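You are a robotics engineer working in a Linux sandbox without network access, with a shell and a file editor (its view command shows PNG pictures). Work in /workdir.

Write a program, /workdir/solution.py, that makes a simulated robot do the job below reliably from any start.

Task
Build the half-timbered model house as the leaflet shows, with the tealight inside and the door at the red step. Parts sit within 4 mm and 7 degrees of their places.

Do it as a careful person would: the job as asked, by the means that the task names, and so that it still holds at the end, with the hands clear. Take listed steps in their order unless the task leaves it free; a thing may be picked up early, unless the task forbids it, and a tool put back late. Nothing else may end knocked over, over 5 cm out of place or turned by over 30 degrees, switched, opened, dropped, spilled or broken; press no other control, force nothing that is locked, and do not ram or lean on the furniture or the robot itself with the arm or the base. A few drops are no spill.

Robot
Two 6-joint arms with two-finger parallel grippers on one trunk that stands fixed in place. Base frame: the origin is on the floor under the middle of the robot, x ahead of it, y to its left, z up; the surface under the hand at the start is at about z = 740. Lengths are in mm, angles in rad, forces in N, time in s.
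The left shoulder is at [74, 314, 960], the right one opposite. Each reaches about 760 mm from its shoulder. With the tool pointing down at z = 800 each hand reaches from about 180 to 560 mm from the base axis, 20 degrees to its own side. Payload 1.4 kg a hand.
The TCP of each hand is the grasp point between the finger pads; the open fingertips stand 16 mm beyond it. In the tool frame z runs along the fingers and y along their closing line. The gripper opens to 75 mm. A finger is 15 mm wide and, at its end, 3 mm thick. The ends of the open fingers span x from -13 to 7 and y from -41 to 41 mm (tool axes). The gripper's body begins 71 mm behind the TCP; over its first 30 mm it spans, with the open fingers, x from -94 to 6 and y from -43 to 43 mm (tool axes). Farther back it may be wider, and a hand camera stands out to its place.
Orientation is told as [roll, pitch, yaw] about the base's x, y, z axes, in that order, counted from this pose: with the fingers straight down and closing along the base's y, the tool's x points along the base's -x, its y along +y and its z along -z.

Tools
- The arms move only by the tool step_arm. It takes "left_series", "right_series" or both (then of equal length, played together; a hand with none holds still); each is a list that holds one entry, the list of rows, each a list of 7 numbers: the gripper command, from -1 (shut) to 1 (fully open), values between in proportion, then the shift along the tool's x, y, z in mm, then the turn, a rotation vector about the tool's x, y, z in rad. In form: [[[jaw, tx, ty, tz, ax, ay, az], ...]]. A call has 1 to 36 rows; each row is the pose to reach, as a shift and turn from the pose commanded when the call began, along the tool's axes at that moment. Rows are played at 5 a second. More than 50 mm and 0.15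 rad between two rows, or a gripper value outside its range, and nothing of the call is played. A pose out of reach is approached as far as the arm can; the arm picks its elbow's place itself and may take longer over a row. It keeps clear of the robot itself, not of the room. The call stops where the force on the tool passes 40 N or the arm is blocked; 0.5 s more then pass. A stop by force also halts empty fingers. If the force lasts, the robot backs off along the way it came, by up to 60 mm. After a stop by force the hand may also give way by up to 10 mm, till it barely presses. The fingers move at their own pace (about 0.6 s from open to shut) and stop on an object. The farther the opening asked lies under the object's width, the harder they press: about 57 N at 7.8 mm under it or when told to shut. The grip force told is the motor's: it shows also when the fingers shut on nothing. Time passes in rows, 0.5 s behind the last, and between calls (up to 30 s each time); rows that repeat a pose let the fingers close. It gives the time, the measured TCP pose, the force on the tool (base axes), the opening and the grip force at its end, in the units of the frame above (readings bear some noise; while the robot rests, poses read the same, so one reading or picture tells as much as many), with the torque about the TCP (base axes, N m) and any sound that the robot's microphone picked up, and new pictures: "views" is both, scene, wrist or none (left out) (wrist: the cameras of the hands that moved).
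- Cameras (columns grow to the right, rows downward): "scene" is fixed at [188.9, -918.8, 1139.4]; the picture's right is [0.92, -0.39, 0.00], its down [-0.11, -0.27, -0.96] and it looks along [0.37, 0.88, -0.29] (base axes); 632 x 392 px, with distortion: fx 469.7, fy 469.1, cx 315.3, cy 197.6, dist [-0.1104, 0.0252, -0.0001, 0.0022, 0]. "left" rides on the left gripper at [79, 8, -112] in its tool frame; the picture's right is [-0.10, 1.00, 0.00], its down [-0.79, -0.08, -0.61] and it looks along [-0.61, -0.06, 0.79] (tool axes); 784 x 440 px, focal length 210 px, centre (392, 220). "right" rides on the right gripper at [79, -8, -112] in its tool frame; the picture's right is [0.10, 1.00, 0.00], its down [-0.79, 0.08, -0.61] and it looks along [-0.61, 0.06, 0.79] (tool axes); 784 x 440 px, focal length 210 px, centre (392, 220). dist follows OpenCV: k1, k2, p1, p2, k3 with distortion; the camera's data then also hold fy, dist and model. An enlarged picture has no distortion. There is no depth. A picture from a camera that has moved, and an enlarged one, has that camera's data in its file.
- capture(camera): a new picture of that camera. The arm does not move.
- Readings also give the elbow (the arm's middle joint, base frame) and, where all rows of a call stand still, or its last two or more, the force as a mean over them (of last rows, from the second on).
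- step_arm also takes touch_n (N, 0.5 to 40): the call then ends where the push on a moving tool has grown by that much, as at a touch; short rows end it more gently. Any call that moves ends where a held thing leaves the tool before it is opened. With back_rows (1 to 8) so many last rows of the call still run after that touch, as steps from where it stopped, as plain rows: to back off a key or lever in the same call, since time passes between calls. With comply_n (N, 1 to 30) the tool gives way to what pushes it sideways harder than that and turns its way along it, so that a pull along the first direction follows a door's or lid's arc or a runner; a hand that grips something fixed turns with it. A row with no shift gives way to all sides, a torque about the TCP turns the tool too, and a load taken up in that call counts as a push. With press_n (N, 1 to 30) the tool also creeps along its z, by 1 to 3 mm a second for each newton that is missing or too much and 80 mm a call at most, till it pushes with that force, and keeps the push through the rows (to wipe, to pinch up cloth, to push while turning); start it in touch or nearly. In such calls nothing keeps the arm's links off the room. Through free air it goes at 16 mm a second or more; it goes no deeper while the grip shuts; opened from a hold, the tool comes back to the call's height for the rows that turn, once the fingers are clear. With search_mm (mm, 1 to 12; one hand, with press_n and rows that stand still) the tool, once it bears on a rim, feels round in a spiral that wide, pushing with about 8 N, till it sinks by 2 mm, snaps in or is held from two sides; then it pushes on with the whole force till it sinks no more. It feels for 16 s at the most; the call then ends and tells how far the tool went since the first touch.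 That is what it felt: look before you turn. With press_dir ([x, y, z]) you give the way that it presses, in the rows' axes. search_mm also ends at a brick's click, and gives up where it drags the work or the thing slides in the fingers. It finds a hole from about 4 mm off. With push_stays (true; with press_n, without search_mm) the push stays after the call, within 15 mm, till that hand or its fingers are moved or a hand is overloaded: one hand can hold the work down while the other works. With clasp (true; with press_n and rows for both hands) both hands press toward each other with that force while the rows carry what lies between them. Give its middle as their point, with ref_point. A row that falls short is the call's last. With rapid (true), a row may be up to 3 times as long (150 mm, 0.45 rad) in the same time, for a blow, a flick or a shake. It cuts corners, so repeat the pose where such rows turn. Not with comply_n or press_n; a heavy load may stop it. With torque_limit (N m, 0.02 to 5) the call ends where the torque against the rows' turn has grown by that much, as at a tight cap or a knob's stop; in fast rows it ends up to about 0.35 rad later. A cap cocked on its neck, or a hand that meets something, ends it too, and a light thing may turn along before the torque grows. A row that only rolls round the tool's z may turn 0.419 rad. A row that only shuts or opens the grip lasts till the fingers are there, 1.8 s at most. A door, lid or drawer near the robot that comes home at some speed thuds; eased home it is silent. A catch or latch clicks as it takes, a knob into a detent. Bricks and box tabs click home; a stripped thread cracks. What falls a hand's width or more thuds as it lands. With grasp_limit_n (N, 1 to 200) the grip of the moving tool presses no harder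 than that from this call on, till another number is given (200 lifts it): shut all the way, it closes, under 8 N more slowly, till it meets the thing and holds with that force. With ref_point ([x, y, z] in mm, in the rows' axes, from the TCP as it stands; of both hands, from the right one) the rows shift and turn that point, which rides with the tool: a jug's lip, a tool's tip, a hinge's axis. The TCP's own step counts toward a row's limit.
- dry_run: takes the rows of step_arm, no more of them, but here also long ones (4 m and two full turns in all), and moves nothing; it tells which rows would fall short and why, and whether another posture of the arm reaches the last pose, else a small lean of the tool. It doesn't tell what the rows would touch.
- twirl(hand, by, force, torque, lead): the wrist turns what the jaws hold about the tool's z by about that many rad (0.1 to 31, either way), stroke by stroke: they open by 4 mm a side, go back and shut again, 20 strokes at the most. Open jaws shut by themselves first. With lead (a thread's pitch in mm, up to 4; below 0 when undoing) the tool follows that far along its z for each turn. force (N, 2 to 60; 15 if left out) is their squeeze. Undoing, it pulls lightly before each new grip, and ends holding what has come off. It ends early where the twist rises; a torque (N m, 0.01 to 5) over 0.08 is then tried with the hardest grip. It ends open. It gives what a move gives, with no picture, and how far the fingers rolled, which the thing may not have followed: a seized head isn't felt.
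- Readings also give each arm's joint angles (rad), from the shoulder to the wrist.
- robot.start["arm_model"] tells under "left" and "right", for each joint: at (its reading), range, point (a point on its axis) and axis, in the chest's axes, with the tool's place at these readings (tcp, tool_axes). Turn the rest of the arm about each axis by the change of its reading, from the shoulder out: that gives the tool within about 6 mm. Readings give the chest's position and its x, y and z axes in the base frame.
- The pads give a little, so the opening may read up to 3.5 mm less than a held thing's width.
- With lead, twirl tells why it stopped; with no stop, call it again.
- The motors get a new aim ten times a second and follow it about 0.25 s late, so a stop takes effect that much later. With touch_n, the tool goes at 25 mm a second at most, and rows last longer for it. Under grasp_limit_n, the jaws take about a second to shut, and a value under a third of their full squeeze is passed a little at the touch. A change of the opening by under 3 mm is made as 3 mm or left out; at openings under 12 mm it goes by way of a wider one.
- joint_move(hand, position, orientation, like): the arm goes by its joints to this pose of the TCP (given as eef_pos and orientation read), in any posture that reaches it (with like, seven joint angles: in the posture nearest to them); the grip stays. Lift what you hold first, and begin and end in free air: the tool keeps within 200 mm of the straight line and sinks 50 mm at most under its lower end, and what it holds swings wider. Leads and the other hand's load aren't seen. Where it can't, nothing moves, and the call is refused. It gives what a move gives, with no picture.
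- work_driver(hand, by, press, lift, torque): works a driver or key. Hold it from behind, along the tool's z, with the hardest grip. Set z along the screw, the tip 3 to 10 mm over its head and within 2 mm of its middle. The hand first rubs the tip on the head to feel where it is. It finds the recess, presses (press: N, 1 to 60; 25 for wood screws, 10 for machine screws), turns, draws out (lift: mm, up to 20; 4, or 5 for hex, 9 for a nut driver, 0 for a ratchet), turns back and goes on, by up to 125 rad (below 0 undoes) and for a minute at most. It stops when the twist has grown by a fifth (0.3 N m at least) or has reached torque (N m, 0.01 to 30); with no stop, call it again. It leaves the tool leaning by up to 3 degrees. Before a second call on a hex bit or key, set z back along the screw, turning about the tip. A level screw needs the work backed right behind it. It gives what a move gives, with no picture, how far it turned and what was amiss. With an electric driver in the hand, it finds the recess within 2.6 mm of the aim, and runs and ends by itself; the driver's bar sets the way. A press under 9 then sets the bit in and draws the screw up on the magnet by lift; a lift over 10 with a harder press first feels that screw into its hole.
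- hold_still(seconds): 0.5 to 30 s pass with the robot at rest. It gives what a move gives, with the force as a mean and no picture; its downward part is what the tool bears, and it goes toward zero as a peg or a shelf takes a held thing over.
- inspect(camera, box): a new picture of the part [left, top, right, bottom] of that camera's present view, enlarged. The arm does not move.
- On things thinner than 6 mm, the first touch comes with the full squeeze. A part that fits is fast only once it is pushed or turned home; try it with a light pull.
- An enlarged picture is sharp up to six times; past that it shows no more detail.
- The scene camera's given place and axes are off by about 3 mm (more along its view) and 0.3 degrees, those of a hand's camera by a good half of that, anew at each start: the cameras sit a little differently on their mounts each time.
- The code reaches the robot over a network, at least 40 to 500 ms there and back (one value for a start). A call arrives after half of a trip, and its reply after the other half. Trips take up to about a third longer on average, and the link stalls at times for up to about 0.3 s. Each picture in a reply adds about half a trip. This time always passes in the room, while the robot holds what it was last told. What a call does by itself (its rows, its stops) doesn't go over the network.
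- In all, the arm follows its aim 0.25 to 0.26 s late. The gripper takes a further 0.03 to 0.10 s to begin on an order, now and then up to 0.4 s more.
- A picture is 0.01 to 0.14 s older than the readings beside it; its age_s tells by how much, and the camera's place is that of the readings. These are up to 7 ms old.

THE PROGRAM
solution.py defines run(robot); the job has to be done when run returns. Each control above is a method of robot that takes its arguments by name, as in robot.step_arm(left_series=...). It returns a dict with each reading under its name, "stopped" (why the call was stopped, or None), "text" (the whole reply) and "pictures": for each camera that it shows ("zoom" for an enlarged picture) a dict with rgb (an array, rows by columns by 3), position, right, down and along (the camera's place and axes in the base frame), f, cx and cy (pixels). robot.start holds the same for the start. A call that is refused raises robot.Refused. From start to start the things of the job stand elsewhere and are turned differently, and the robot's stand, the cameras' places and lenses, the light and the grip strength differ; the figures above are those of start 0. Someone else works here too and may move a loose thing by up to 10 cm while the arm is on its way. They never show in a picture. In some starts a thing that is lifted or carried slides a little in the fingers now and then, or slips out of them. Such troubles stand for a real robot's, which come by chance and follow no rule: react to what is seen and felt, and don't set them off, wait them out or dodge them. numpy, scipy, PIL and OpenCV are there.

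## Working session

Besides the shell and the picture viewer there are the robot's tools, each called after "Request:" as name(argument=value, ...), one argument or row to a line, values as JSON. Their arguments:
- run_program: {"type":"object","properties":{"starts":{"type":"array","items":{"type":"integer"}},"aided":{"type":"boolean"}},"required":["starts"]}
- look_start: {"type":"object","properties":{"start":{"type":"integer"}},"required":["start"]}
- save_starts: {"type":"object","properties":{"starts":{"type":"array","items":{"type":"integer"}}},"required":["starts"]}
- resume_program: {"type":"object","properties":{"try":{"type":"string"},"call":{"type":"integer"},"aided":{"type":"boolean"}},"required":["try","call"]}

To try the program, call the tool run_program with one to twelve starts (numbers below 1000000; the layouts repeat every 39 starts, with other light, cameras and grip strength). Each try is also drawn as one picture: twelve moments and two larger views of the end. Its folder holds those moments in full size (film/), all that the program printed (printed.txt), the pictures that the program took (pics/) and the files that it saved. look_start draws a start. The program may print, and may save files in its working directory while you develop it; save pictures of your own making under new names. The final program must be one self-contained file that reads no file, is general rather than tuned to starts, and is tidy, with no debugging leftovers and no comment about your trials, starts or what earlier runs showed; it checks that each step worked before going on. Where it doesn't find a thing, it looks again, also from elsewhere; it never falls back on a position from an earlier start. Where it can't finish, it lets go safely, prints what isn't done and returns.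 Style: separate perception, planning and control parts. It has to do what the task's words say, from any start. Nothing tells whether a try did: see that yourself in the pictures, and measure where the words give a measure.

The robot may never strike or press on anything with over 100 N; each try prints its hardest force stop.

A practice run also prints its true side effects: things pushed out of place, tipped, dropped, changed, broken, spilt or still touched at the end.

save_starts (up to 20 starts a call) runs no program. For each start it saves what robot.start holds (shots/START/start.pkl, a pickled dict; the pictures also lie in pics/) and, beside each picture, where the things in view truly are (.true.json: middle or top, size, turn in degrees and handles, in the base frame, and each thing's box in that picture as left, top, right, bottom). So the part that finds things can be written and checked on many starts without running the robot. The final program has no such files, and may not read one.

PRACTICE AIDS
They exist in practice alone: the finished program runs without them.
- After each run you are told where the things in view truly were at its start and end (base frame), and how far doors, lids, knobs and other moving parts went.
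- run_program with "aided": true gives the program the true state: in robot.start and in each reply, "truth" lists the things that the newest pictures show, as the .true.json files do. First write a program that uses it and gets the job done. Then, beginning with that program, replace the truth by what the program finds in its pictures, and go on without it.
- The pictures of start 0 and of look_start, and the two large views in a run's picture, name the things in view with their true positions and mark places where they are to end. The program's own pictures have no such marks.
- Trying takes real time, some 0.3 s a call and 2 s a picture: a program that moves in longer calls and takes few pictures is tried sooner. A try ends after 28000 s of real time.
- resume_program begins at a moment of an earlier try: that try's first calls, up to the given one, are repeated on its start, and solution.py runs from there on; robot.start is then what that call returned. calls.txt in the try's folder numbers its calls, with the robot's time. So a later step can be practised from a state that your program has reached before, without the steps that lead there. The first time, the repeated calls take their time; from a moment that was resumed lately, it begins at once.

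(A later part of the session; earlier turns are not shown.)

```bash
cd /workdir && cat src/25_arm.py src/30_vision.py src/35_search.py
```

```text
# ======================================================================
# The robot: kinematics and bodies. Side is +1 for the right arm, -1 for the left
# ======================================================================

JOINT_LOW = np.array([-1.7, -0.9, 0.44, -1.52, 0.3, -2.04])
JOINT_HIGH = np.array([1.7, 1.9, 2.7, 1.52, 2.84, 2.04])
UPPER_ARM, FOREARM, ELBOW_SET, WRIST, WRIST_SKEW = 264.0, 245.0, 60.0, 73.5, 0.0058
TCP = np.array([44.0, 0.0, 166.8])
FINGERS_DOWN = np.diag([-1.0, 1.0, -1.0])
PAD = 8.0  # from the TCP to the middle of the part of the fingers that grips
FULL_OPENING = 75.0


def arm_base(side):
    return np.array([60.0, -300.0 * side, 960.0])


def chain(q, side):
    """A point on each joint's axis, the axes, and the tool's pose."""
    turn = rot_z(side * q[..., 0])
    points, axes = [arm_base(side) + 0 * turn[..., 0]], [side * turn[..., 2]]
    point = points[0] + 20 * turn[..., 0]
    for angle, link in ((q[..., 1], (0, 0, UPPER_ARM)), (q[..., 2], (-ELBOW_SET, 0, FOREARM)),
                        (q[..., 3] + WRIST_SKEW, (0, 0, WRIST))):
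        points.append(point)
        axes.append(turn[..., 1])
        turn = turn @ rot_y(angle)
        point = point + turn @ link
    axes.append(side * turn[..., 0])
    turn = turn @ rot_x(side * (q[..., 4] - np.pi / 2))
    axes.append(side * turn[..., 2])
    turn = turn @ rot_z(side * q[..., 5])
    return np.stack(points + [point, point], -2), np.stack(axes, -2), pose(point + turn @ TCP, turn)


def forward(q, side):
    return chain(q, side)[2]


def tool_jacobian(q, side):
    """Speed and spin of the TCP for each joint, in the base's axes."""
    points, axes, tool = chain(q, side)
    return np.vstack([np.cross(axes, tool[:3, 3] - points).T, axes.T])


def joints_for(tools, side):
    """Joint angles for tool poses; a pose out of reach gets a straight elbow."""
    turn = tools[..., :3, :3]
    centre = tools[..., :3, 3] - turn @ TCP - arm_base(side)
    swing = np.arctan2(centre[..., 1], centre[..., 0])
    cos, sin = np.cos(swing)[..., None], np.sin(swing)[..., None]
    outward = cos * turn[..., 0, :] + sin * turn[..., 1, :]
    across = cos * turn[..., 1, :] - sin * turn[..., 0, :]
    pitch = np.arctan2(outward[..., 2], turn[..., 2, 2]) % (2 * np.pi)
    cos, sin = np.cos(pitch), np.sin(pitch)
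    first = cos[..., None] * outward - sin[..., None] * turn[..., 2, :]
    tilt = np.arcsin(np.clip(-across[..., 2], -1, 1))
    roll = np.arctan2(-first[..., 1], first[..., 0])
    out = np.hypot(centre[..., 0], centre[..., 1]) - 20 - WRIST * sin
    up = centre[..., 2] - WRIST * cos
    lower = np.hypot(FOREARM, ELBOW_SET)
    bend_cos = (out ** 2 + up ** 2 - UPPER_ARM ** 2 - lower ** 2) / (2 * UPPER_ARM * lower)
    bend = np.arccos(np.clip(bend_cos, -1, 1))
    shoulder = np.arctan2(out, up) - np.arctan2(lower * np.sin(bend), UPPER_ARM + lower * np.cos(bend))
    elbow = bend + np.arctan2(ELBOW_SET, FOREARM)
    return np.stack([side * swing, shoulder, elbow, pitch - shoulder - elbow - WRIST_SKEW,
                     side * tilt + np.pi / 2, side * roll], -1)


def joint_room(q):
    """How far the joints stay from the limits that they work well within (below 0: beyond)."""
    return np.minimum(q - JOINT_LOW, JOINT_HIGH - q).min(-1)


def finger_shape(sign, grow=0.0):
    sections = [(16 + grow, -7, 7, 3), (0, -17, 7.5, 6.5), (-27, -41, 9, 13), (-48, -76, 10, 21), (-62, -96, 10, 25)]
    outlines = [rectangle(x0 - grow, x1 + grow, -sign * grow, sign * (thick + grow)) for _, x0, x1, thick in sections]
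    return Shape([taper(outlines[k + 1], outlines[k], sections[k + 1][0], sections[k][0], HAND)
                  for k in range(len(sections) - 1)])


FINGERS = {sign: finger_shape(sign) for sign in (-1, 1)}
FINGER_SHADES = {sign: finger_shape(sign, 1.5) for sign in (-1, 1)}
PALM = Shape([block(-96, 10, -48, 48, -92, -62, HAND), prism(circle(30, -44, 0, 8), -167, -92, HAND),
              block(-92, -68, -25, 25, -122, -92, HAND)])
CAMERA_MOUNT = Shape([block(72, 102, -23, 23, -138, -106, HAND), block(-20, 72, -15, 15, -133, -117, HAND)])
LINK_BALL = Shape([prism(circle(45, sides=8), -45, 45, HAND)])
STAND = Shape([block(-100, 166, -435, 435, 795, 850, HAND)])


def hand_bodies(opening, fingers=FINGERS):
    """The hand's shapes with their poses in the tool's frame; the fingers come first."""
    return [(fingers[s], pose((0, s * opening / 2, 0))) for s in (-1, 1)] + [(PALM, np.eye(4)), (CAMERA_MOUNT, np.eye(4))]


def link_balls(points):
    """Centres of balls that cover the arm between its joints, from the shoulder to the wrist."""
    shares = np.r_[np.arange(0, 2, 0.2), 2, 2.5, 3]
    return np.maximum(1 - np.abs(shares[:, None] - np.arange(4)), 0) @ points[..., 1:5, :]
# ======================================================================
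# Perception: fitting a known shape to the edges in a picture
# ======================================================================

LOG_COLOURS = np.log(np.array(list(COLOURS.values()), float) + 10)


class Picture:
    """A pinhole picture; pixel coordinates count from the middle of the first pixel."""

    def __init__(self, data):
        self.rgb = np.ascontiguousarray(data["rgb"])
        self.f = float(data["f"])
        self.centre = np.array([data["cx"], data["cy"]]) - 0.5
        self.size = np.array(self.rgb.shape[1::-1])
        axes = np.c_[data["right"], data["down"], data["along"]]
        self.told = pose(data["position"], Rotation.from_matrix(axes).as_matrix())
        self.light = cv2.GaussianBlur(self.rgb.astype(np.float32) + 10, (0, 0), 0.7)
        self.logs = np.log(self.light)

    def project(self, points):
        return self.f * points[..., :2] / np.maximum(points[..., 2:], 1e-3) + self.centre

    def rays(self, pixels):
        return np.c_[(pixels - self.centre) / self.f, np.ones(len(pixels))]

    def shows(self, pixels, margin=3):
        u, v = pixels[..., 0], pixels[..., 1]
        return (u > margin) & (v > margin) & (u < self.size[0] - 1 - margin) & (v < self.size[1] - 1 - margin)


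def sample(image, pixels):
    grid = np.ascontiguousarray(pixels, np.float32)
    return cv2.remap(image, grid, None, cv2.INTER_LINEAR, borderMode=cv2.BORDER_REPLICATE)


def cast_scene(scene, rays):
    """Depth and colour along camera rays, for shapes posed in the camera's frame."""
    depth = np.full(len(rays), np.inf)
    colour = np.full(len(rays), UNKNOWN)
    ways = unit(rays)
    for shape, place in scene:
        middle = apply(place, shape.middle)
        near = np.flatnonzero(middle @ middle - np.maximum(ways @ middle, 0) ** 2 < shape.radius ** 2)
        if len(near):
            reach, hit = shape.cast(inverse(place)[:3, 3], rays[near] @ place[:3, :3])
            first = reach < depth[near]
            depth[near[first]], colour[near[first]] = reach[first], hit[first]
    return depth, colour


class Edges:
    """The edge points of a group that a picture should show, and what it shows beside them."""

    def __init__(self, picture, group, place, others, count=500):
        rows = group.outline
        sight = rows[:, :3] - inverse(place)[:3, 3]
        left, right = (sight * rows[:, 6:9]).sum(1) < 0, (sight * rows[:, 9:12]).sum(1) < 0
        sharp = (rows[:, 6:9] * rows[:, 9:12]).sum(1) < 0.85
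        points = apply(place, rows[:, :3])
        keep = np.where(sharp, left | right, left ^ right) & (points[:, 2] > 25)
        keep &= picture.shows(picture.project(points))
        rows, points = rows[keep], points[keep]
        pixels = picture.project(points)
        along = picture.project(points + rows[:, 3:6] @ place[:3, :3].T * 0.1) - pixels
        lengths = np.linalg.norm(along, axis=1) * 10 * rows[:, 12]
        self.pitch = max(3.0, lengths.sum() / (2 * count))
        keep = np.diff(np.floor(np.r_[0, np.cumsum(lengths)] / self.pitch)) > 0
        rows, points, pixels, along = rows[keep], points[keep], pixels[keep], unit(along[keep])
        normals = np.c_[-along[:, 1], along[:, 0]]

        beside = np.vstack([pixels, pixels - 1.5 * normals, pixels + 1.5 * normals])
        depth, colour = cast_scene(group.posed(place) + others, picture.rays(beside))
        depth, colour = depth.reshape(3, -1), colour.reshape(3, -1)
        bend = np.abs(points[:, 2] / depth[1] + points[:, 2] / depth[2] - 2) * picture.f
        keep = (depth[0] > points[:, 2] - 0.4) & ((colour[1] != colour[2]) | (bend > 0.3))
        keep &= (colour[1:] != HAND).all(0)

        self.picture = picture
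        self.rows, self.pixels, self.normals = rows[keep], pixels[keep], normals[keep]
        self.colours = colour[1:, keep]
        self.contrast = LOG_COLOURS[self.colours[1]] - LOG_COLOURS[self.colours[0]]
        self.contrast[(self.colours == UNKNOWN).any(0)] = 0
        points = points[keep]
        self.gradient = picture.f / points[:, 2:] * np.c_[
            self.normals, -(self.normals * points[:, :2]).sum(1) / points[:, 2]] @ place[:3, :3]
        self.jacobian = np.c_[self.gradient, np.cross(self.rows[:, :3], self.gradient)]
        self.jacobian[:, 5] *= not group.round_about_z
        self.trust = np.clip(np.linalg.norm(self.contrast, axis=1) / 0.6, 0.35, 1.0)

    def evidence(self, reach, near=False):
        """How much the picture looks like each edge, from -reach to reach pixels across it."""
        steps = np.arange(-reach - 2, reach + 3)
        line = self.pixels[:, None] + steps[:, None] * self.normals[:, None]
        along = np.c_[self.normals[:, 1], -self.normals[:, 0]][:, None]
        profile = sum(sample(self.picture.light, line + k * along) for k in (-2.4, -1.2, 0, 1.2, 2.4))
        # A logarithm draws an edge toward its dark side, so an edge that is near gets one fixed scale.
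        profile = profile / profile[:, reach - 2:reach + 7].mean(1, keepdims=True) if near else np.log(profile)
        change = profile[:, 2:] - profile[:, :-2]
        change = (change[:, :-2] + 2 * change[:, 1:-1] + change[:, 2:]) / 3

        # Shade changes brightness but not hue, so the two are judged apart.
        bright = change.mean(2)
        hue = change - bright[..., None]
        want_bright = self.contrast.mean(1)
        want_hue = self.contrast - want_bright[:, None]
        hue_size = np.linalg.norm(want_hue, axis=1)[:, None]
        hue_match = np.einsum("nkc,nc->nk", hue, unit(want_hue))
        sure = np.clip(np.abs(want_bright) / 0.6, 0, 1)[:, None]
        signed = bright * np.sign(want_bright)[:, None]
        strength = np.maximum(signed, -signed * (1 - sure))
        by_hue = np.clip(hue_size / 0.25, 0, 1)
        strength = np.maximum(strength * (1 - 0.6 * by_hue) + 2.5 * by_hue * hue_match, 0)
        strength *= self.picture.shows(line[:, 2:-2], 1)
        return strength


def find_peaks(strength, most=4):
    """The strongest local maxima of each row: sub-pixel offsets from its middle, and merits."""
    a, b, c = strength[:, :-2], strength[:, 1:-1], strength[:, 2:]
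    height = np.where((b > a) & (b >= c), b, 0)
    order = np.argsort(-height, axis=1)[:, :most]
    a, b, c, height = (np.take_along_axis(v, order, 1) for v in (a, b, c, height))
    offset = order + 1 - strength.shape[1] // 2 + 0.5 * (a - c) / np.minimum(a - 2 * b + c, -1e-6)
    merit = height ** 2 / (height ** 2 + 0.07 ** 2) * np.sqrt(height / (height[:, :1] + 1e-6))
    return np.where(height > 0, offset, 1e3), merit


def search_twist(edges, covariance, mean, rng):
    """The small motion that lays the most edges on the picture's, by a narrowing random search."""
    root = np.linalg.cholesky(covariance + 1e-12 * np.eye(6))
    sway = np.linalg.norm(edges.jacobian @ root, axis=1)
    reach = int(np.clip(3 * np.percentile(sway, 90) + 4, 6, 90))
    strength = edges.evidence(reach)
    crest = strength >= cv2.dilate(strength, np.ones((1, 5), np.uint8))
    merit = np.where(crest, strength ** 2 / (strength ** 2 + 0.1 ** 2), 0) * edges.trust[:, None]
    pick = np.arange(0, len(merit), max(1, len(merit) // 220))
    merit, effect, start = merit[pick], edges.jacobian[pick] @ root, edges.jacobian[pick] @ mean
    sizes, axes = np.linalg.eigh(effect.T @ effect / len(pick))
    steps = np.arange(merit.shape[1])
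    tries = rng.normal(size=(2500, 6)) * 1.15
    tries[0] = 0
    blur = max(1.2, np.median(sway) / 3.5)
    while True:
        field = np.zeros((len(merit), len(steps) + 2))
        for k in range(-int(2.5 * blur), int(2.5 * blur) + 1):
            moved = merit[:, np.clip(steps + k, 0, len(steps) - 1)]
            field[:, 1:-1] = np.maximum(field[:, 1:-1], moved * np.exp(-0.5 * (k / blur) ** 2))
        for _ in range(2):
            at = np.clip(np.rint(tries @ effect.T + start).astype(int) + reach + 1, 0, len(steps) + 1)
            score = field[np.arange(len(pick)), at].mean(1) - 0.004 * (tries ** 2).sum(1)
            best = tries[np.argsort(-score)[:60]]
            jitter = np.minimum(0.6 * blur / np.sqrt(np.maximum(sizes, 1e-9)), 0.45)
            tries = np.vstack([best, np.repeat(best, 14, 0) + rng.normal(size=(840, 6)) * jitter @ axes.T])
        if blur <= 1.2:
            return mean + root @ best[0]
        blur = max(1.2, blur / 1.8)


class Fit:
    """A shape's pose in the camera's frame, with what the edges alone tell of it."""

    def __init__(self, place, edges=None, information=None, pull=None, quality=0.0):
        self.place, self.edges, self.quality = place, edges, quality
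        self.information, self.pull = information, pull  # for a twist in the shape's frame
        self.count = 0 if edges is None else len(edges.pixels)


def fit_edges(picture, group, guess, covariance, others, start=None):
    """Refines a guessed pose in the camera's frame, where the others may hide parts of the group."""
    rng = np.random.default_rng(0)
    prior = np.linalg.inv(covariance + np.diag([1e-6] * 3 + [1e-10] * 3))
    place = guess if start is None else start

    for stage in range(2 if start is None else 0):
        edges = Edges(picture, group, place, others)
        if len(edges.pixels) < 12:
            return Fit(guess)
        room = covariance
        if stage:
            room = np.linalg.inv(prior + edges.jacobian.T @ edges.jacobian / len(edges.pixels) / 12)
        place = place @ twist_pose(search_twist(edges, room, np.zeros(6), rng))

    for widths in ((2.5, 1.8, 1.3), (1.3, 1.0, 0.8), (0.8, 0.8, 0.8)):
        edges = Edges(picture, group, place, others)
        if len(edges.pixels) < 12:
            return Fit(guess)
        offsets, merits = find_peaks(edges.evidence(7, True))
        drift = pose_twist(inverse(guess) @ place)
        twist = np.zeros(6)
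        for width in widths:
            miss = offsets - (edges.jacobian @ twist)[:, None]
            odds = merits * np.exp(-0.5 * (miss / width) ** 2)
            share = odds / (odds.sum(1, keepdims=True) + 0.12)
            weight = edges.trust * min(1.0, edges.pitch / 12) / max(0.5, width * 0.6) ** 2
            information = edges.jacobian.T @ (edges.jacobian * (weight * share.sum(1))[:, None])
            pull = edges.jacobian.T @ (weight * (share * offsets).sum(1))
            twist = np.linalg.solve(information + prior, pull - prior @ drift)
        place = place @ twist_pose(twist)
    edges.miss, edges.match = (share * miss).sum(1) / (share.sum(1) + 1e-9), share.sum(1)
    edges.found = (merits * np.exp(-0.5 * (miss / 1.2) ** 2)).max(1)
    quality = float(edges.found @ edges.trust / edges.trust.sum())
    return Fit(place, edges, information, pull - information @ twist, quality)
# ======================================================================
# Perception: finding things on the table by their colours
# ======================================================================

# Redness, blueness and brightness (logarithms, against the table's), and how far each may stray.
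TINTS = {
    TABLE: ((0.00, 0.00, -0.10), (0.06, 0.07, 0.80)),
    WOOD: ((0.37, -0.11, 0.24), (0.06, 0.06, 0.50)),
    STONE: ((0.20, 0.14, -0.11), (0.045, 0.05, 0.35)),
    RED: ((0.90, -0.01, -0.17), (0.11, 0.08, 0.40)),
    BRASS: ((0.42, -0.52, -0.10), (0.10, 0.25, 0.50)),
    DARK: ((0.35, -0.05, -1.00), (0.14, 0.16, 0.50)),
    TIMBER: ((0.37, 0.04, -0.53), (0.08, 0.07, 0.40)),
    PLASTER: ((0.19, 0.13, 0.55), (0.045, 0.06, 0.40)),
    BRICK: ((0.58, -0.04, -0.07), (0.11, 0.07, 0.45)),
    GREEN: ((-0.36, -0.10, -0.25), (0.12, 0.07, 0.45)),
    BLUE: ((-0.24, 0.70, 0.00), (0.14, 0.16, 0.45)),
    YELLOW: ((0.30, -0.28, 0.48), (0.07, 0.15, 0.45)),
}
HIDDEN_MATCH = np.uint8(80)  # what a point counts for where it can't be seen


def tints_of(logs):
    return np.stack([logs[..., 0] - logs[..., 1], logs[..., 2] - logs[..., 1], (logs[..., 0] + logs[..., 1] + logs[..., 2]) / 3], -1)


def table_tint(picture):
    """The tint of the green table top, which takes out a camera's colour cast."""
    tints = tints_of(picture.logs[::4, ::4]).reshape(-1, 3)
    greenness = -tints[:, 0] - tints[:, 1]
    tint = np.median(tints[greenness > np.percentile(greenness, 70)], 0)
    for _ in range(4):
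        tint = np.median(tints[np.linalg.norm(tints[:, :2] - tint[:2], axis=1) < 0.12], 0)
    return tint


def silhouette(picture, bodies, grow=0):
    """The pixels that shapes cover, which are posed in the camera's frame."""
    mask = np.zeros(picture.size[::-1], np.uint8)
    for shape, place in bodies:
        for solid in shape.solids:
            corners = apply(place, solid.corners)
            if corners[:, 2].min() > 5:
                pixels = np.clip(picture.project(corners), -5000, 5000)
                cv2.fillConvexPoly(mask, cv2.convexHull(np.rint(pixels).astype(np.int32)), 1)
    return cv2.dilate(mask, np.ones((2 * grow + 1,) * 2, np.uint8)) > 0


class Template:
    """Coloured points on a group that rests on the table, and bare table around it."""

    def __init__(self, group, rest, period, count=150):
        rng = np.random.default_rng(0)
        skin = group.skin
        points, normals = apply(rest, skin[:, :3]), skin[:, 3:6] @ rest[:3, :3].T
        odds = skin[:, 7] * (normals[:, 2] > -0.3) * np.where(normals[:, 2] > 0.5, 1.0, 0.6)
        for shape, place in group.posed(rest):
            odds *= shape.depths(apply(inverse(place), points + 0.3 * normals)).min(1) > 0
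        colours = skin[:, 6].astype(int)
        odds /= np.sqrt(np.bincount(colours, odds)[colours] + 1e-9)
        chosen = np.searchsorted(np.cumsum(odds), (np.arange(count) + 0.5) / count * odds.sum())
        rim = cv2.convexHull(apply(rest, group.corners)[:, :2].astype(np.float32))[:, 0]
        sides = np.roll(rim, -1, 0) - rim
        lengths = np.linalg.norm(sides, axis=1)
        side = np.searchsorted(np.cumsum(lengths), (np.arange(count // 4) + 0.5) / (count // 4) * lengths.sum())
        outward = unit(np.c_[sides[side, 1], -sides[side, 0]])
        around = rim[side] + rng.random((len(side), 1)) * sides[side] + 7 * outward
        self.rest, self.period, self.count = rest, period, count
        points = np.vstack([points[chosen], np.c_[around, np.full(len(side), TABLE_Z)]])
        self.points = np.float32(np.c_[points, np.ones(len(points))])
        self.normals = np.float32(np.vstack([normals[chosen], np.c_[outward, np.full(len(side), 0.3)]]))
        self.colours = np.int32(np.r_[colours[chosen], np.full(len(side), TABLE)])


class ColourView:
    """How well each pixel of a picture matches each colour of the kit, in 255ths."""

    def __init__(self, picture, tint):
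        self.picture, self.camera, self.covered, self.marks = picture, None, None, None
        tints = cv2.split(tints_of(picture.logs) - tint.astype(np.float32))
        self.match = np.zeros((len(COLOURS),) + tints[0].shape, np.uint8)
        for colour, (means, strays) in TINTS.items():
            miss = sum(np.square((tint - mean) / stray) for tint, mean, stray in zip(tints, means, strays))
            self.match[colour] = 255 * np.exp(-0.25 * miss)
        self.bare = cv2.morphologyEx(self.match[TABLE], cv2.MORPH_CLOSE, np.ones((3, 3), np.uint8)) > 60
        self.match[TABLE] = 255 * self.bare

    def aim(self, camera, covered):
        """Takes the camera's pose, and the pixels that are explained already."""
        self.camera, self.covered = camera, covered
        marks = np.where(covered, HIDDEN_MATCH, self.match)
        self.marks = np.pad(marks, ((0, 0), (1, 1), (1, 1)), constant_values=HIDDEN_MATCH)

    def scores(self, template, tries):
        """How well the template matches at each x, y and yaw."""
        cos, sin = np.cos(tries[:, 2]), np.sin(tries[:, 2])
        places = np.zeros((len(tries), 3, 4))
        places[:, 0, 0], places[:, 0, 1], places[:, 1, 0], places[:, 1, 1], places[:, 2, 2] = cos, -sin, sin, cos, 1
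        places[:, :, 3] = np.c_[tries[:, :2], np.zeros(len(tries))] - self.camera[:3, 3]
        sight = np.einsum("nij,ni->nj", places[:, :, :3], unit(places[:, :, 3] + (0, 0, TABLE_Z)))
        weights = np.sqrt(np.maximum(np.float32(-sight) @ template.normals.T, 0))
        (cx, cy), f = self.picture.centre + 1.5, self.picture.f
        lens = np.float32(np.array([[f, 0, cx], [0, f, cy], [0, 0, 1]]) @ self.camera[:3, :3].T @ places)
        u, v, depth = (lens[:, k] @ template.points.T for k in range(3))
        depth = np.maximum(depth, 1)
        _, height, width = self.marks.shape
        spots = np.clip(v / depth, 0, height - 1).astype(np.int32) * width + np.clip(u / depth, 0, width - 1).astype(np.int32)
        match = self.marks.ravel()[spots + template.colours * (height * width)] * weights
        on, around = (match[:, part].sum(1) / (255 * weights[:, part].sum(1) + 1e-6)
                      for part in (slice(template.count), slice(template.count, None)))
        return on * (0.3 + 0.7 * around)

    def seeds(self, template, rng):
        """Random poses that each lay one point of the template on a pixel of its colour."""
        bare = np.float32(self.bare[::2, ::2])
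        amid_table = np.minimum(2 * cv2.blur(bare, (31, 31)), 1) ** 2 * (1 - bare)
        tries = []
        for colour in np.unique(template.colours[:template.count]):
            odds = np.cumsum(np.float32(self.match[colour, ::2, ::2]) ** 2 * amid_table * ~self.covered[::2, ::2], dtype=float)
            points = np.repeat(template.points[template.colours == colour], 40, 0)
            spots = np.minimum(np.searchsorted(odds, rng.random(len(points)) * odds[-1]), len(odds) - 1)
            rays = self.picture.rays(2.0 * np.c_[spots % bare.shape[1], spots // bare.shape[1]]) @ self.camera[:3, :3].T
            reach = (points[:, 2] - self.camera[2, 3]) / np.minimum(rays[:, 2], -0.05)
            hits = self.camera[:2, 3] + rays[:, :2] * reach[:, None]
            yaws = rng.random(len(points)) * 2 * np.pi
            arms = (points[:, 0] + 1j * points[:, 1]) * np.exp(1j * yaws)
            tries.append(np.c_[hits[:, 0] - arms.real, hits[:, 1] - arms.imag, yaws])
        return np.vstack(tries)

    def search(self, template, allowed):
        """The best matching poses, among the positions that the function allows."""
        rng = np.random.default_rng(0)
        tries = self.seeds(template, rng)
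        size = np.linalg.norm(template.points[:, :2], axis=1).max()
        for keep, step in ((24, 0.14), (14, 0.08), (10, 0.05), (8, 0.025), (3, 0.0)):
            tries = tries[allowed(tries[:, :2])]
            if not len(tries):
                return []
            scores, best = self.scores(template, tries), []
            while len(best) < keep and scores.max() > 0:
                top = scores.argmax()
                best.append(np.r_[tries[top], scores[top]])
                turned = np.abs(wrap(tries[:, 2] - tries[top, 2], template.period))
                scores[np.hypot(*(tries[:, :2] - tries[top, :2]).T) + size * turned < 0.5 * size] = 0
            best = np.array(best).reshape(-1, 4)
            jitter = rng.normal(size=(50 * len(best), 3)) * step * np.array([size, size, 1.5])
            tries = np.vstack([best[:, :3], np.repeat(best[:, :3], 50, 0) + jitter])
        return [(score, flat_pose(x, y, 0, yaw) @ template.rest) for x, y, yaw, score in best]
```

```bash
cd /workdir && cat src/40_world.py src/45_sight.py src/47_ground.py
```

```text
# ======================================================================
# Perception: one Kalman filter over the arms' errors and the poses of all things
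# ======================================================================

OFFSET_ERROR = np.array([1.5, 3.5, 4.0, 3.0, 2.0, 1.5]) * DEG  # of each joint's reading
FLEX_ERROR = np.array([0.0, 2.0, 2.0, 2.0, 2.0, 0.0]) * DEG  # under the hand's weight
PLAY_ERROR = np.array([0.2, 0.12, 0.12, 0.12, 0.25, 0.25]) * DEG
FIT_FLOOR = spread([0.12] * 3, [0.12 * DEG] * 3)  # what no picture tells better
RANGE_FLOOR = 0.005  # likewise for a distance from the camera, as a share of it
ON_TABLE = spread(150, 150, 0.3, 0.1 * DEG, 0.1 * DEG, 1.0)


def lying_doubt(place):
    """The doubt about a thing that lies somewhere on the table, in its own axes."""
    turn = adjoint(pose(rotation=place[:3, :3].T))
    return turn @ ON_TABLE @ turn.T


class Node:
    """A frame with an uncertain pose on its support: the room (None), a hand or a thing."""

    def __init__(self, support, place, slot):
        self.support, self.place, self.slot = support, place, slot

    @property
    def pose(self):
        return self.place if self.support is None else self.support.pose @ self.place

    def jacobian(self, size):
        """How the filter's states move the frame, as twists in the base frame."""
        out = np.zeros((6, size)) if self.support is None else self.support.jacobian(size)
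        out[:, self.slot] += adjoint(self.pose)
        return out

    def correct(self, change):
        self.place = self.place @ twist_pose(change[self.slot])


class Thing(Node):
    def __init__(self, kind, support, place, slot):
        super().__init__(support, place, slot)
        self.kind, self.seat = kind, None  # its goal, once it is built in

    @property
    def built(self):
        return self.seat is not None

    @property
    def known(self):
        return self.pose[2, 3] > 0


class Hand:
    """An arm's readings, and its offsets, flex and play, which lead from them to the truth."""

    def __init__(self, name, slot):
        self.name, self.side, self.slot = name, 1 if name == "right" else -1, slot
        self.errors = np.zeros(18)
        self.support = self.camera = self.tint = None
        self.read_joints, self.opening = np.zeros(6), FULL_OPENING

    def loads(self, q):
        """The lever that the hand's weight has on each joint, in 300 mm."""
        points, axes, tool = chain(q, self.side)
        arms = apply(tool, (-44, 0, -110))[..., None, :] - points
        return (arms[..., 0] * axes[..., 1] - arms[..., 1] * axes[..., 0]) / 300

    def effects(self, q):
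        """The joint errors that each state causes in this posture."""
        return np.hstack([np.eye(6), np.diag(self.loads(q)), np.eye(6)])

    def error_at(self, q):
        return self.errors[:6] + self.loads(q) * self.errors[6:12] + self.errors[12:]

    def reading_for(self, q):
        """What the joints read when they truly stand at these angles."""
        return q - self.error_at(q - self.error_at(q))

    def update(self):
        self.joints = self.read_joints + self.error_at(self.read_joints)
        self.pose = forward(self.joints, self.side)

    def jacobian(self, size):
        points, axes, _ = chain(self.joints, self.side)
        out = np.zeros((6, size))
        out[:, self.slot] = np.vstack([np.cross(points, axes).T, axes.T]) @ self.effects(self.read_joints)
        return out

    def correct(self, change):
        self.errors = self.errors + change[self.slot]
        self.update()


class World:
    def __init__(self):
        self.covariance = np.zeros((0, 0))
        self.nodes, self.things, self.hands = [], [], []

    def new_slot(self, covariance):
        size = len(self.covariance)
        self.covariance = np.pad(self.covariance, (0, len(covariance)))
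        self.covariance[size:, size:] = covariance
        return slice(size, size + len(covariance))

    def add_hand(self, name):
        hand = Hand(name, None)
        covariance = spread(OFFSET_ERROR, FLEX_ERROR, PLAY_ERROR)
        # The tool is turned by degrees, but displaced by some millimetres only.
        for q in (np.array([0.3, 0.4, 1.4, 1.3, 1.57, 0.0]), np.array([0.0, 0.9, 1.1, 0.7, 1.57, 0.0])):
            shift = tool_jacobian(q, hand.side)[:3] @ hand.effects(q)
            spreading = covariance @ shift.T
            covariance -= spreading @ np.linalg.solve(shift @ spreading + 7.0 ** 2 * np.eye(3), spreading.T)
        hand.slot = self.new_slot(covariance)
        self.nodes.append(hand)
        self.hands.append(hand)
        return hand

    def add_camera(self, support, place, covariance):
        self.nodes.append(Node(support, place, self.new_slot(covariance)))
        return self.nodes[-1]

    def add_thing(self, kind, support, place, covariance):
        self.things.append(Thing(kind, support, place, self.new_slot(covariance)))
        self.nodes.append(self.things[-1])
        return self.things[-1]

    def take_readings(self, hand, joints, opening):
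        """After a move, the play in the joints is in part a new one."""
        travel = np.abs(joints - hand.read_joints)
        if travel.max() > 1e-4:
            kept = np.exp(-travel / 0.5 - 0.15 * np.minimum(travel / 0.004, 1))
            play = np.arange(hand.slot.stop - 6, hand.slot.stop)
            self.covariance[play] *= kept[:, None]
            self.covariance[:, play] *= kept
            self.covariance[play, play] += (1 - kept ** 2) * PLAY_ERROR ** 2
            hand.errors[-6:] *= kept
        hand.read_joints, hand.opening = joints, opening
        hand.update()

    def relative_jacobian(self, node, other):
        """How the states move a frame against another, as twists in the frame itself."""
        size = len(self.covariance)
        return adjoint(inverse(node.pose)) @ (node.jacobian(size) - (0 if other is None else other.jacobian(size)))

    def doubt(self, node, other):
        jacobian = self.relative_jacobian(node, other)
        return jacobian @ self.covariance @ jacobian.T

    def loosen(self, node, covariance):
        self.covariance[node.slot, node.slot] += covariance

    def reset(self, node, support, place, covariance):
        """Forgets what was known of a pose."""
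        node.support, node.place = support, place
        self.covariance[node.slot] = self.covariance[:, node.slot] = 0
        self.loosen(node, covariance)

    def hand_over(self, node, support):
        """Lets a thing ride on another support from now on, where it is."""
        change = np.eye(len(self.covariance))
        change[node.slot] = self.relative_jacobian(node, support)
        node.place = node.pose if support is None else inverse(support.pose) @ node.pose
        node.support = support
        self.covariance = change @ self.covariance @ change.T

    def absorb(self, node, other, place, information, pull=None):
        """Takes in a measurement of a frame's pose in another frame."""
        pull = np.zeros(6) if pull is None else pull
        applied = np.zeros(len(self.covariance))
        for _ in range(4):
            jacobian = self.relative_jacobian(node, other)
            believed = node.pose if other is None else inverse(other.pose) @ node.pose
            miss = pose_twist(inverse(believed) @ place) + jacobian @ applied
            spreading = self.covariance @ jacobian.T
            gain = spreading @ np.linalg.inv(np.eye(6) + information @ jacobian @ spreading)
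            change = gain @ (information @ miss + pull) - applied
            for each in self.nodes:
                each.correct(change)
            applied += change
            if np.abs(jacobian @ change * [1, 1, 1, 100, 100, 100]).max() < 1.5:
                break
        self.covariance -= gain @ information @ spreading.T
        self.covariance = (self.covariance + self.covariance.T) / 2

    def absorb_fit(self, thing, camera, fit):
        """Takes in a fit, no surer than the floor allows about the middle of what was seen."""
        middle = fit.edges.rows[:, :3].mean(0)
        lever, ray = adjoint(pose(middle)), np.r_[RANGE_FLOOR * (middle - inverse(fit.place)[:3, 3]), 0, 0, 0]
        soften = np.linalg.inv(np.eye(6) + fit.information @ lever @ (FIT_FLOOR + np.outer(ray, ray)) @ lever.T)
        self.absorb(thing, camera, fit.place, soften @ fit.information, soften @ fit.pull)

    def riders(self, support):
        return [thing for thing in self.things if thing.support is support]

    def group(self, thing):
        """A thing together with all that stands on it."""
        return Group([(thing.kind.shape, np.eye(4))] + [(rider.kind.shape, rider.place) for rider in self.riders(thing)])
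# ======================================================================
# Perception: keeping the world up to date from the hands' cameras
# ======================================================================

WORK_AREA = np.array([[110.0, -700.0], [860.0, 750.0]])
GOOD_FIT = 0.42
GOOD_MATCH = 0.3


def in_work_area(positions):
    return ((positions > WORK_AREA[0]) & (positions < WORK_AREA[1])).all(-1)


class View:
    """A picture from a hand's camera, with the readings that belong to it."""

    def __init__(self, picture, hand):
        self.picture, self.hand = picture, hand
        self.readings = hand.read_joints, hand.opening
        if hand.tint is None:
            hand.tint = table_tint(self.picture)

    def colours(self):
        return ColourView(self.picture, self.hand.tint)


class Sight:
    def __init__(self, world):
        self.world = world

    @contextlib.contextmanager
    def through(self, view):
        """Puts the hand where it was for this view, and gives its camera."""
        now = view.hand.read_joints, view.hand.opening
        self.world.take_readings(view.hand, *view.readings)
        yield view.hand.camera
        self.world.take_readings(view.hand, *now)

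    def bodies(self, camera, without=()):
        """The robot and the known things, posed in a camera's frame."""
        back = inverse(camera.pose)
        out = [(thing.kind.shape, back @ thing.pose) for thing in self.world.things if thing not in without]
        for hand in self.world.hands:
            out += [(shape, back @ hand.pose @ place) for shape, place in hand_bodies(hand.opening, FINGER_SHADES)
                    if shape is not CAMERA_MOUNT or camera is not hand.camera]
            out += [(LINK_BALL, back @ pose(centre)) for centre in link_balls(chain(hand.joints, hand.side)[0])[:-2]]
        return out + [(STAND, back)]

    def fit(self, view, thing, covariance=None):
        """Fits a thing, with all that stands on it, to a view."""
        camera = view.hand.camera
        if covariance is None:
            covariance = 1.5 * self.world.doubt(thing, camera) + spread([0.4] * 3, [0.3 * DEG] * 3)
        others = self.bodies(camera, [thing] + self.world.riders(thing)) + [(TABLE_TOP, inverse(camera.pose))]
        return fit_edges(view.picture, self.world.group(thing), inverse(camera.pose) @ thing.pose, covariance, others)

    def refine(self, view, thing, least=GOOD_FIT):
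        """Measures a thing where it is believed to be, and tells whether it is there."""
        with self.through(view) as camera:
            fit = self.fit(view, thing)
            if fit.quality < least:
                return False
            self.world.absorb_fit(thing, camera, fit)
        return True

    def follow(self, view, thing, leeway):
        """Measures a thing that may have shifted. Tells whether it is there; None if too little of it shows."""
        with self.through(view) as camera:
            fit = self.fit(view, thing)
            if fit.count < 30:
                return None
            wide = self.fit(view, thing, self.world.doubt(thing, camera) + leeway + spread([0.4] * 3, [0.3 * DEG] * 3))
            if wide.count >= 30 and wide.quality > max(fit.quality + 0.05, GOOD_FIT):
                self.world.loosen(thing, leeway)
                fit = wide
            if fit.quality < GOOD_FIT:
                return False
            self.world.absorb_fit(thing, camera, fit)
        return True

    def candidates(self, view, thing, templates, allowed):
        with self.through(view) as camera:
            known = self.bodies(camera, [thing] + self.world.riders(thing))
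            view.colours.aim(camera.pose, silhouette(view.picture, known, 2))
            return [(score, place, view) for template in templates
                    for score, place in view.colours.search(template, allowed)]

    def try_candidate(self, view, thing, place):
        """Fits a thing near a pose that its colours suggest; also gives the match of its colours there."""
        with self.through(view) as camera:
            self.world.reset(thing, None, place, lying_doubt(place))
            covariance = self.world.doubt(thing, camera)
            middle = thing.kind.shape.middle
            ray = unit(middle - apply(inverse(place), camera.pose[:3, 3]))
            across = (np.eye(3) - np.outer(ray, ray)) @ np.c_[np.eye(3), -skew(middle)]
            told = np.vstack([across / 4.0, np.r_[0, 0, 0, place[2, :3]] * thing.kind.shape.radius / 5.0])
            return self.fit(view, thing, np.linalg.inv(np.linalg.inv(covariance) + told.T @ told))

    def find(self, views, thing, allowed=in_work_area, rests=None):
        """Searches the views for a thing on the table, and tells whether it was found."""
        rests = rests or [pose((0, 0, TABLE_Z + thing.kind.stand))]
        before = thing.support, thing.place
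        templates = [Template(self.world.group(thing), rest, 2 * np.pi / (len(thing.kind.turns) if rest[2, 2] > 0.99 else 1))
                     for rest in rests]
        found = [each for view in views for each in self.candidates(view, thing, templates, allowed)]
        found.sort(key=lambda each: -each[0])
        best = (0.0,)
        for score, place, view in found[:6]:
            if score < GOOD_MATCH or score + 0.7 < best[0]:
                break
            for turn in (0, np.pi)[:1 + (thing.kind in LOPSIDED)]:
                turned = pose(place[:3, 3], rot_z(turn) @ place[:3, :3])
                fit = self.try_candidate(view, thing, turned)
                if fit.quality > GOOD_FIT and score + fit.quality > best[0]:
                    best = score + fit.quality, turned, view, fit
        if len(best) == 1:
            self.world.reset(thing, *before, ON_TABLE)
            return False
        _, place, view, fit = best
        with self.through(view) as camera:
            self.world.reset(thing, None, place, lying_doubt(place))
            self.world.absorb_fit(thing, camera, fit)
        for other in views:
            if other is not view:
                self.refine(other, thing, 0.55)
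        return True


class Camera:
    """Takes enlarged pictures with a hand's camera."""

    def __init__(self, robot, world, hand):
        self.robot, self.world, self.hand = robot, world, hand
        self.full = Picture(robot.start["pictures"][hand.name])
        self.mount = inverse(forward(hand.read_joints, hand.side)) @ self.full.told
        hand.camera = world.add_camera(hand, self.mount, spread([2] * 3, [0.2 * DEG] * 3))

    def view(self, box):
        picture = Picture(self.robot.inspect(camera=self.hand.name, box=[int(edge) for edge in box])["pictures"]["zoom"])
        self.world.take_readings(self.hand, joints_for(picture.told @ inverse(self.mount), self.hand.side), self.hand.opening)
        return View(picture, self.hand)

    def wide_view(self):
        width, height = self.full.size
        return self.view(np.array([0.194, 0, 0.806, 0.614]) * (width, height, width, height))

    def view_of(self, points, margin=12.0):
        """A view that just holds some points, with a margin in mm."""
        local = apply(inverse(self.hand.camera.pose), points)
        local[:, 2] = np.maximum(local[:, 2], 30)
        pixels, rims = self.full.project(local), self.full.f * margin / local[:, 2:]
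        low, high = np.maximum((pixels - rims).min(0), 0), np.minimum((pixels + rims).max(0), self.full.size)
        half = self.full.size / 2 * np.clip(((high - low) / self.full.size).max(), 1 / 6, 1)
        middle = np.clip((low + high) / 2, half, self.full.size - half)
        return self.view(np.r_[middle - half, middle + half])
# ======================================================================
# Perception: where the table is, and what stands on it apart from the kit
# ======================================================================

CELL = 5.0
MAP_LOW = np.array([-300.0, -1000.0])
MAP_SIZE = np.array([280, 400])
MAP_POINTS = MAP_LOW + CELL * (np.stack(np.indices(MAP_SIZE), -1) + 0.5)
FAR_SIDE = 680.0  # beyond this, what isn't seen to be clear counts as taken


def cells_of(points):
    return np.clip(((points[..., :2] - MAP_LOW) / CELL).astype(int), 0, MAP_SIZE - 1)


def look_up(field, points):
    cells = cells_of(points)
    return field[cells[..., 0], cells[..., 1]]


def disc(radius):
    return cv2.getStructuringElement(cv2.MORPH_ELLIPSE, (2 * round(radius / CELL) + 1,) * 2)


def distance_within(mask):
    """How far each cell of a mask lies from the nearest one outside it."""
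    return CELL * cv2.distanceTransform(np.uint8(mask), cv2.DIST_L2, 5)


class Ground:
    """The table's outline, and the heights that foreign things on it may have."""

    def __init__(self, sight, views):
        self.outlooks = [self.outlook(sight, view) for view in views]
        clear = self.seen_through(MAP_POINTS, TABLE_Z)
        _, patches, stats, _ = cv2.connectedComponentsWithStats(cv2.erode(np.uint8(clear), disc(15)))
        table = np.argwhere(np.isin(patches, 1 + np.flatnonzero(stats[1:, 4] > 0.2 * stats[1:, 4].max())))
        outline = cv2.fillConvexPoly(np.zeros(MAP_SIZE, np.uint8), cv2.convexHull(np.int32(table[:, ::-1])), 1)
        self.inland = distance_within(outline)

        foreign = ~clear & ((outline > 0) | (MAP_POINTS[..., 0] > FAR_SIDE))
        foreign = cv2.morphologyEx(np.uint8(foreign), cv2.MORPH_OPEN, disc(10)) > 0
        heights = np.minimum(30 + 2.5 * distance_within(foreign), 350)[foreign]
        for level in np.arange(15, 350, 15):
            heights[self.seen_through(MAP_POINTS[foreign], TABLE_Z + level) & (heights > level)] = level
        self.heights = np.full(MAP_SIZE, TABLE_Z, np.float32)
        self.heights[foreign] += heights

    @staticmethod
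    def outlook(sight, view):
        """The pixels that show bare table or a known thing."""
        with sight.through(view) as camera:
            hands = sight.bodies(camera, sight.world.things)
            known = silhouette(view.picture, sight.bodies(camera), 6)
            either = cv2.morphologyEx(np.uint8(view.colours.bare | known), cv2.MORPH_OPEN, np.ones((7, 7), np.uint8))
            return view.picture, inverse(camera.pose), (either > 0) & ~silhouette(view.picture, hands, 8)

    def seen_through(self, positions, height):
        free = np.zeros(positions.shape[:-1], bool)
        for picture, back, open_pixels in self.outlooks:
            pixels = picture.project(apply(back, np.insert(positions, 2, height, -1)))
            inside = picture.shows(pixels, 0)
            columns, rows = np.rint(pixels[inside]).astype(int).T
            free[inside] |= open_pixels[rows, columns]
        return free
```

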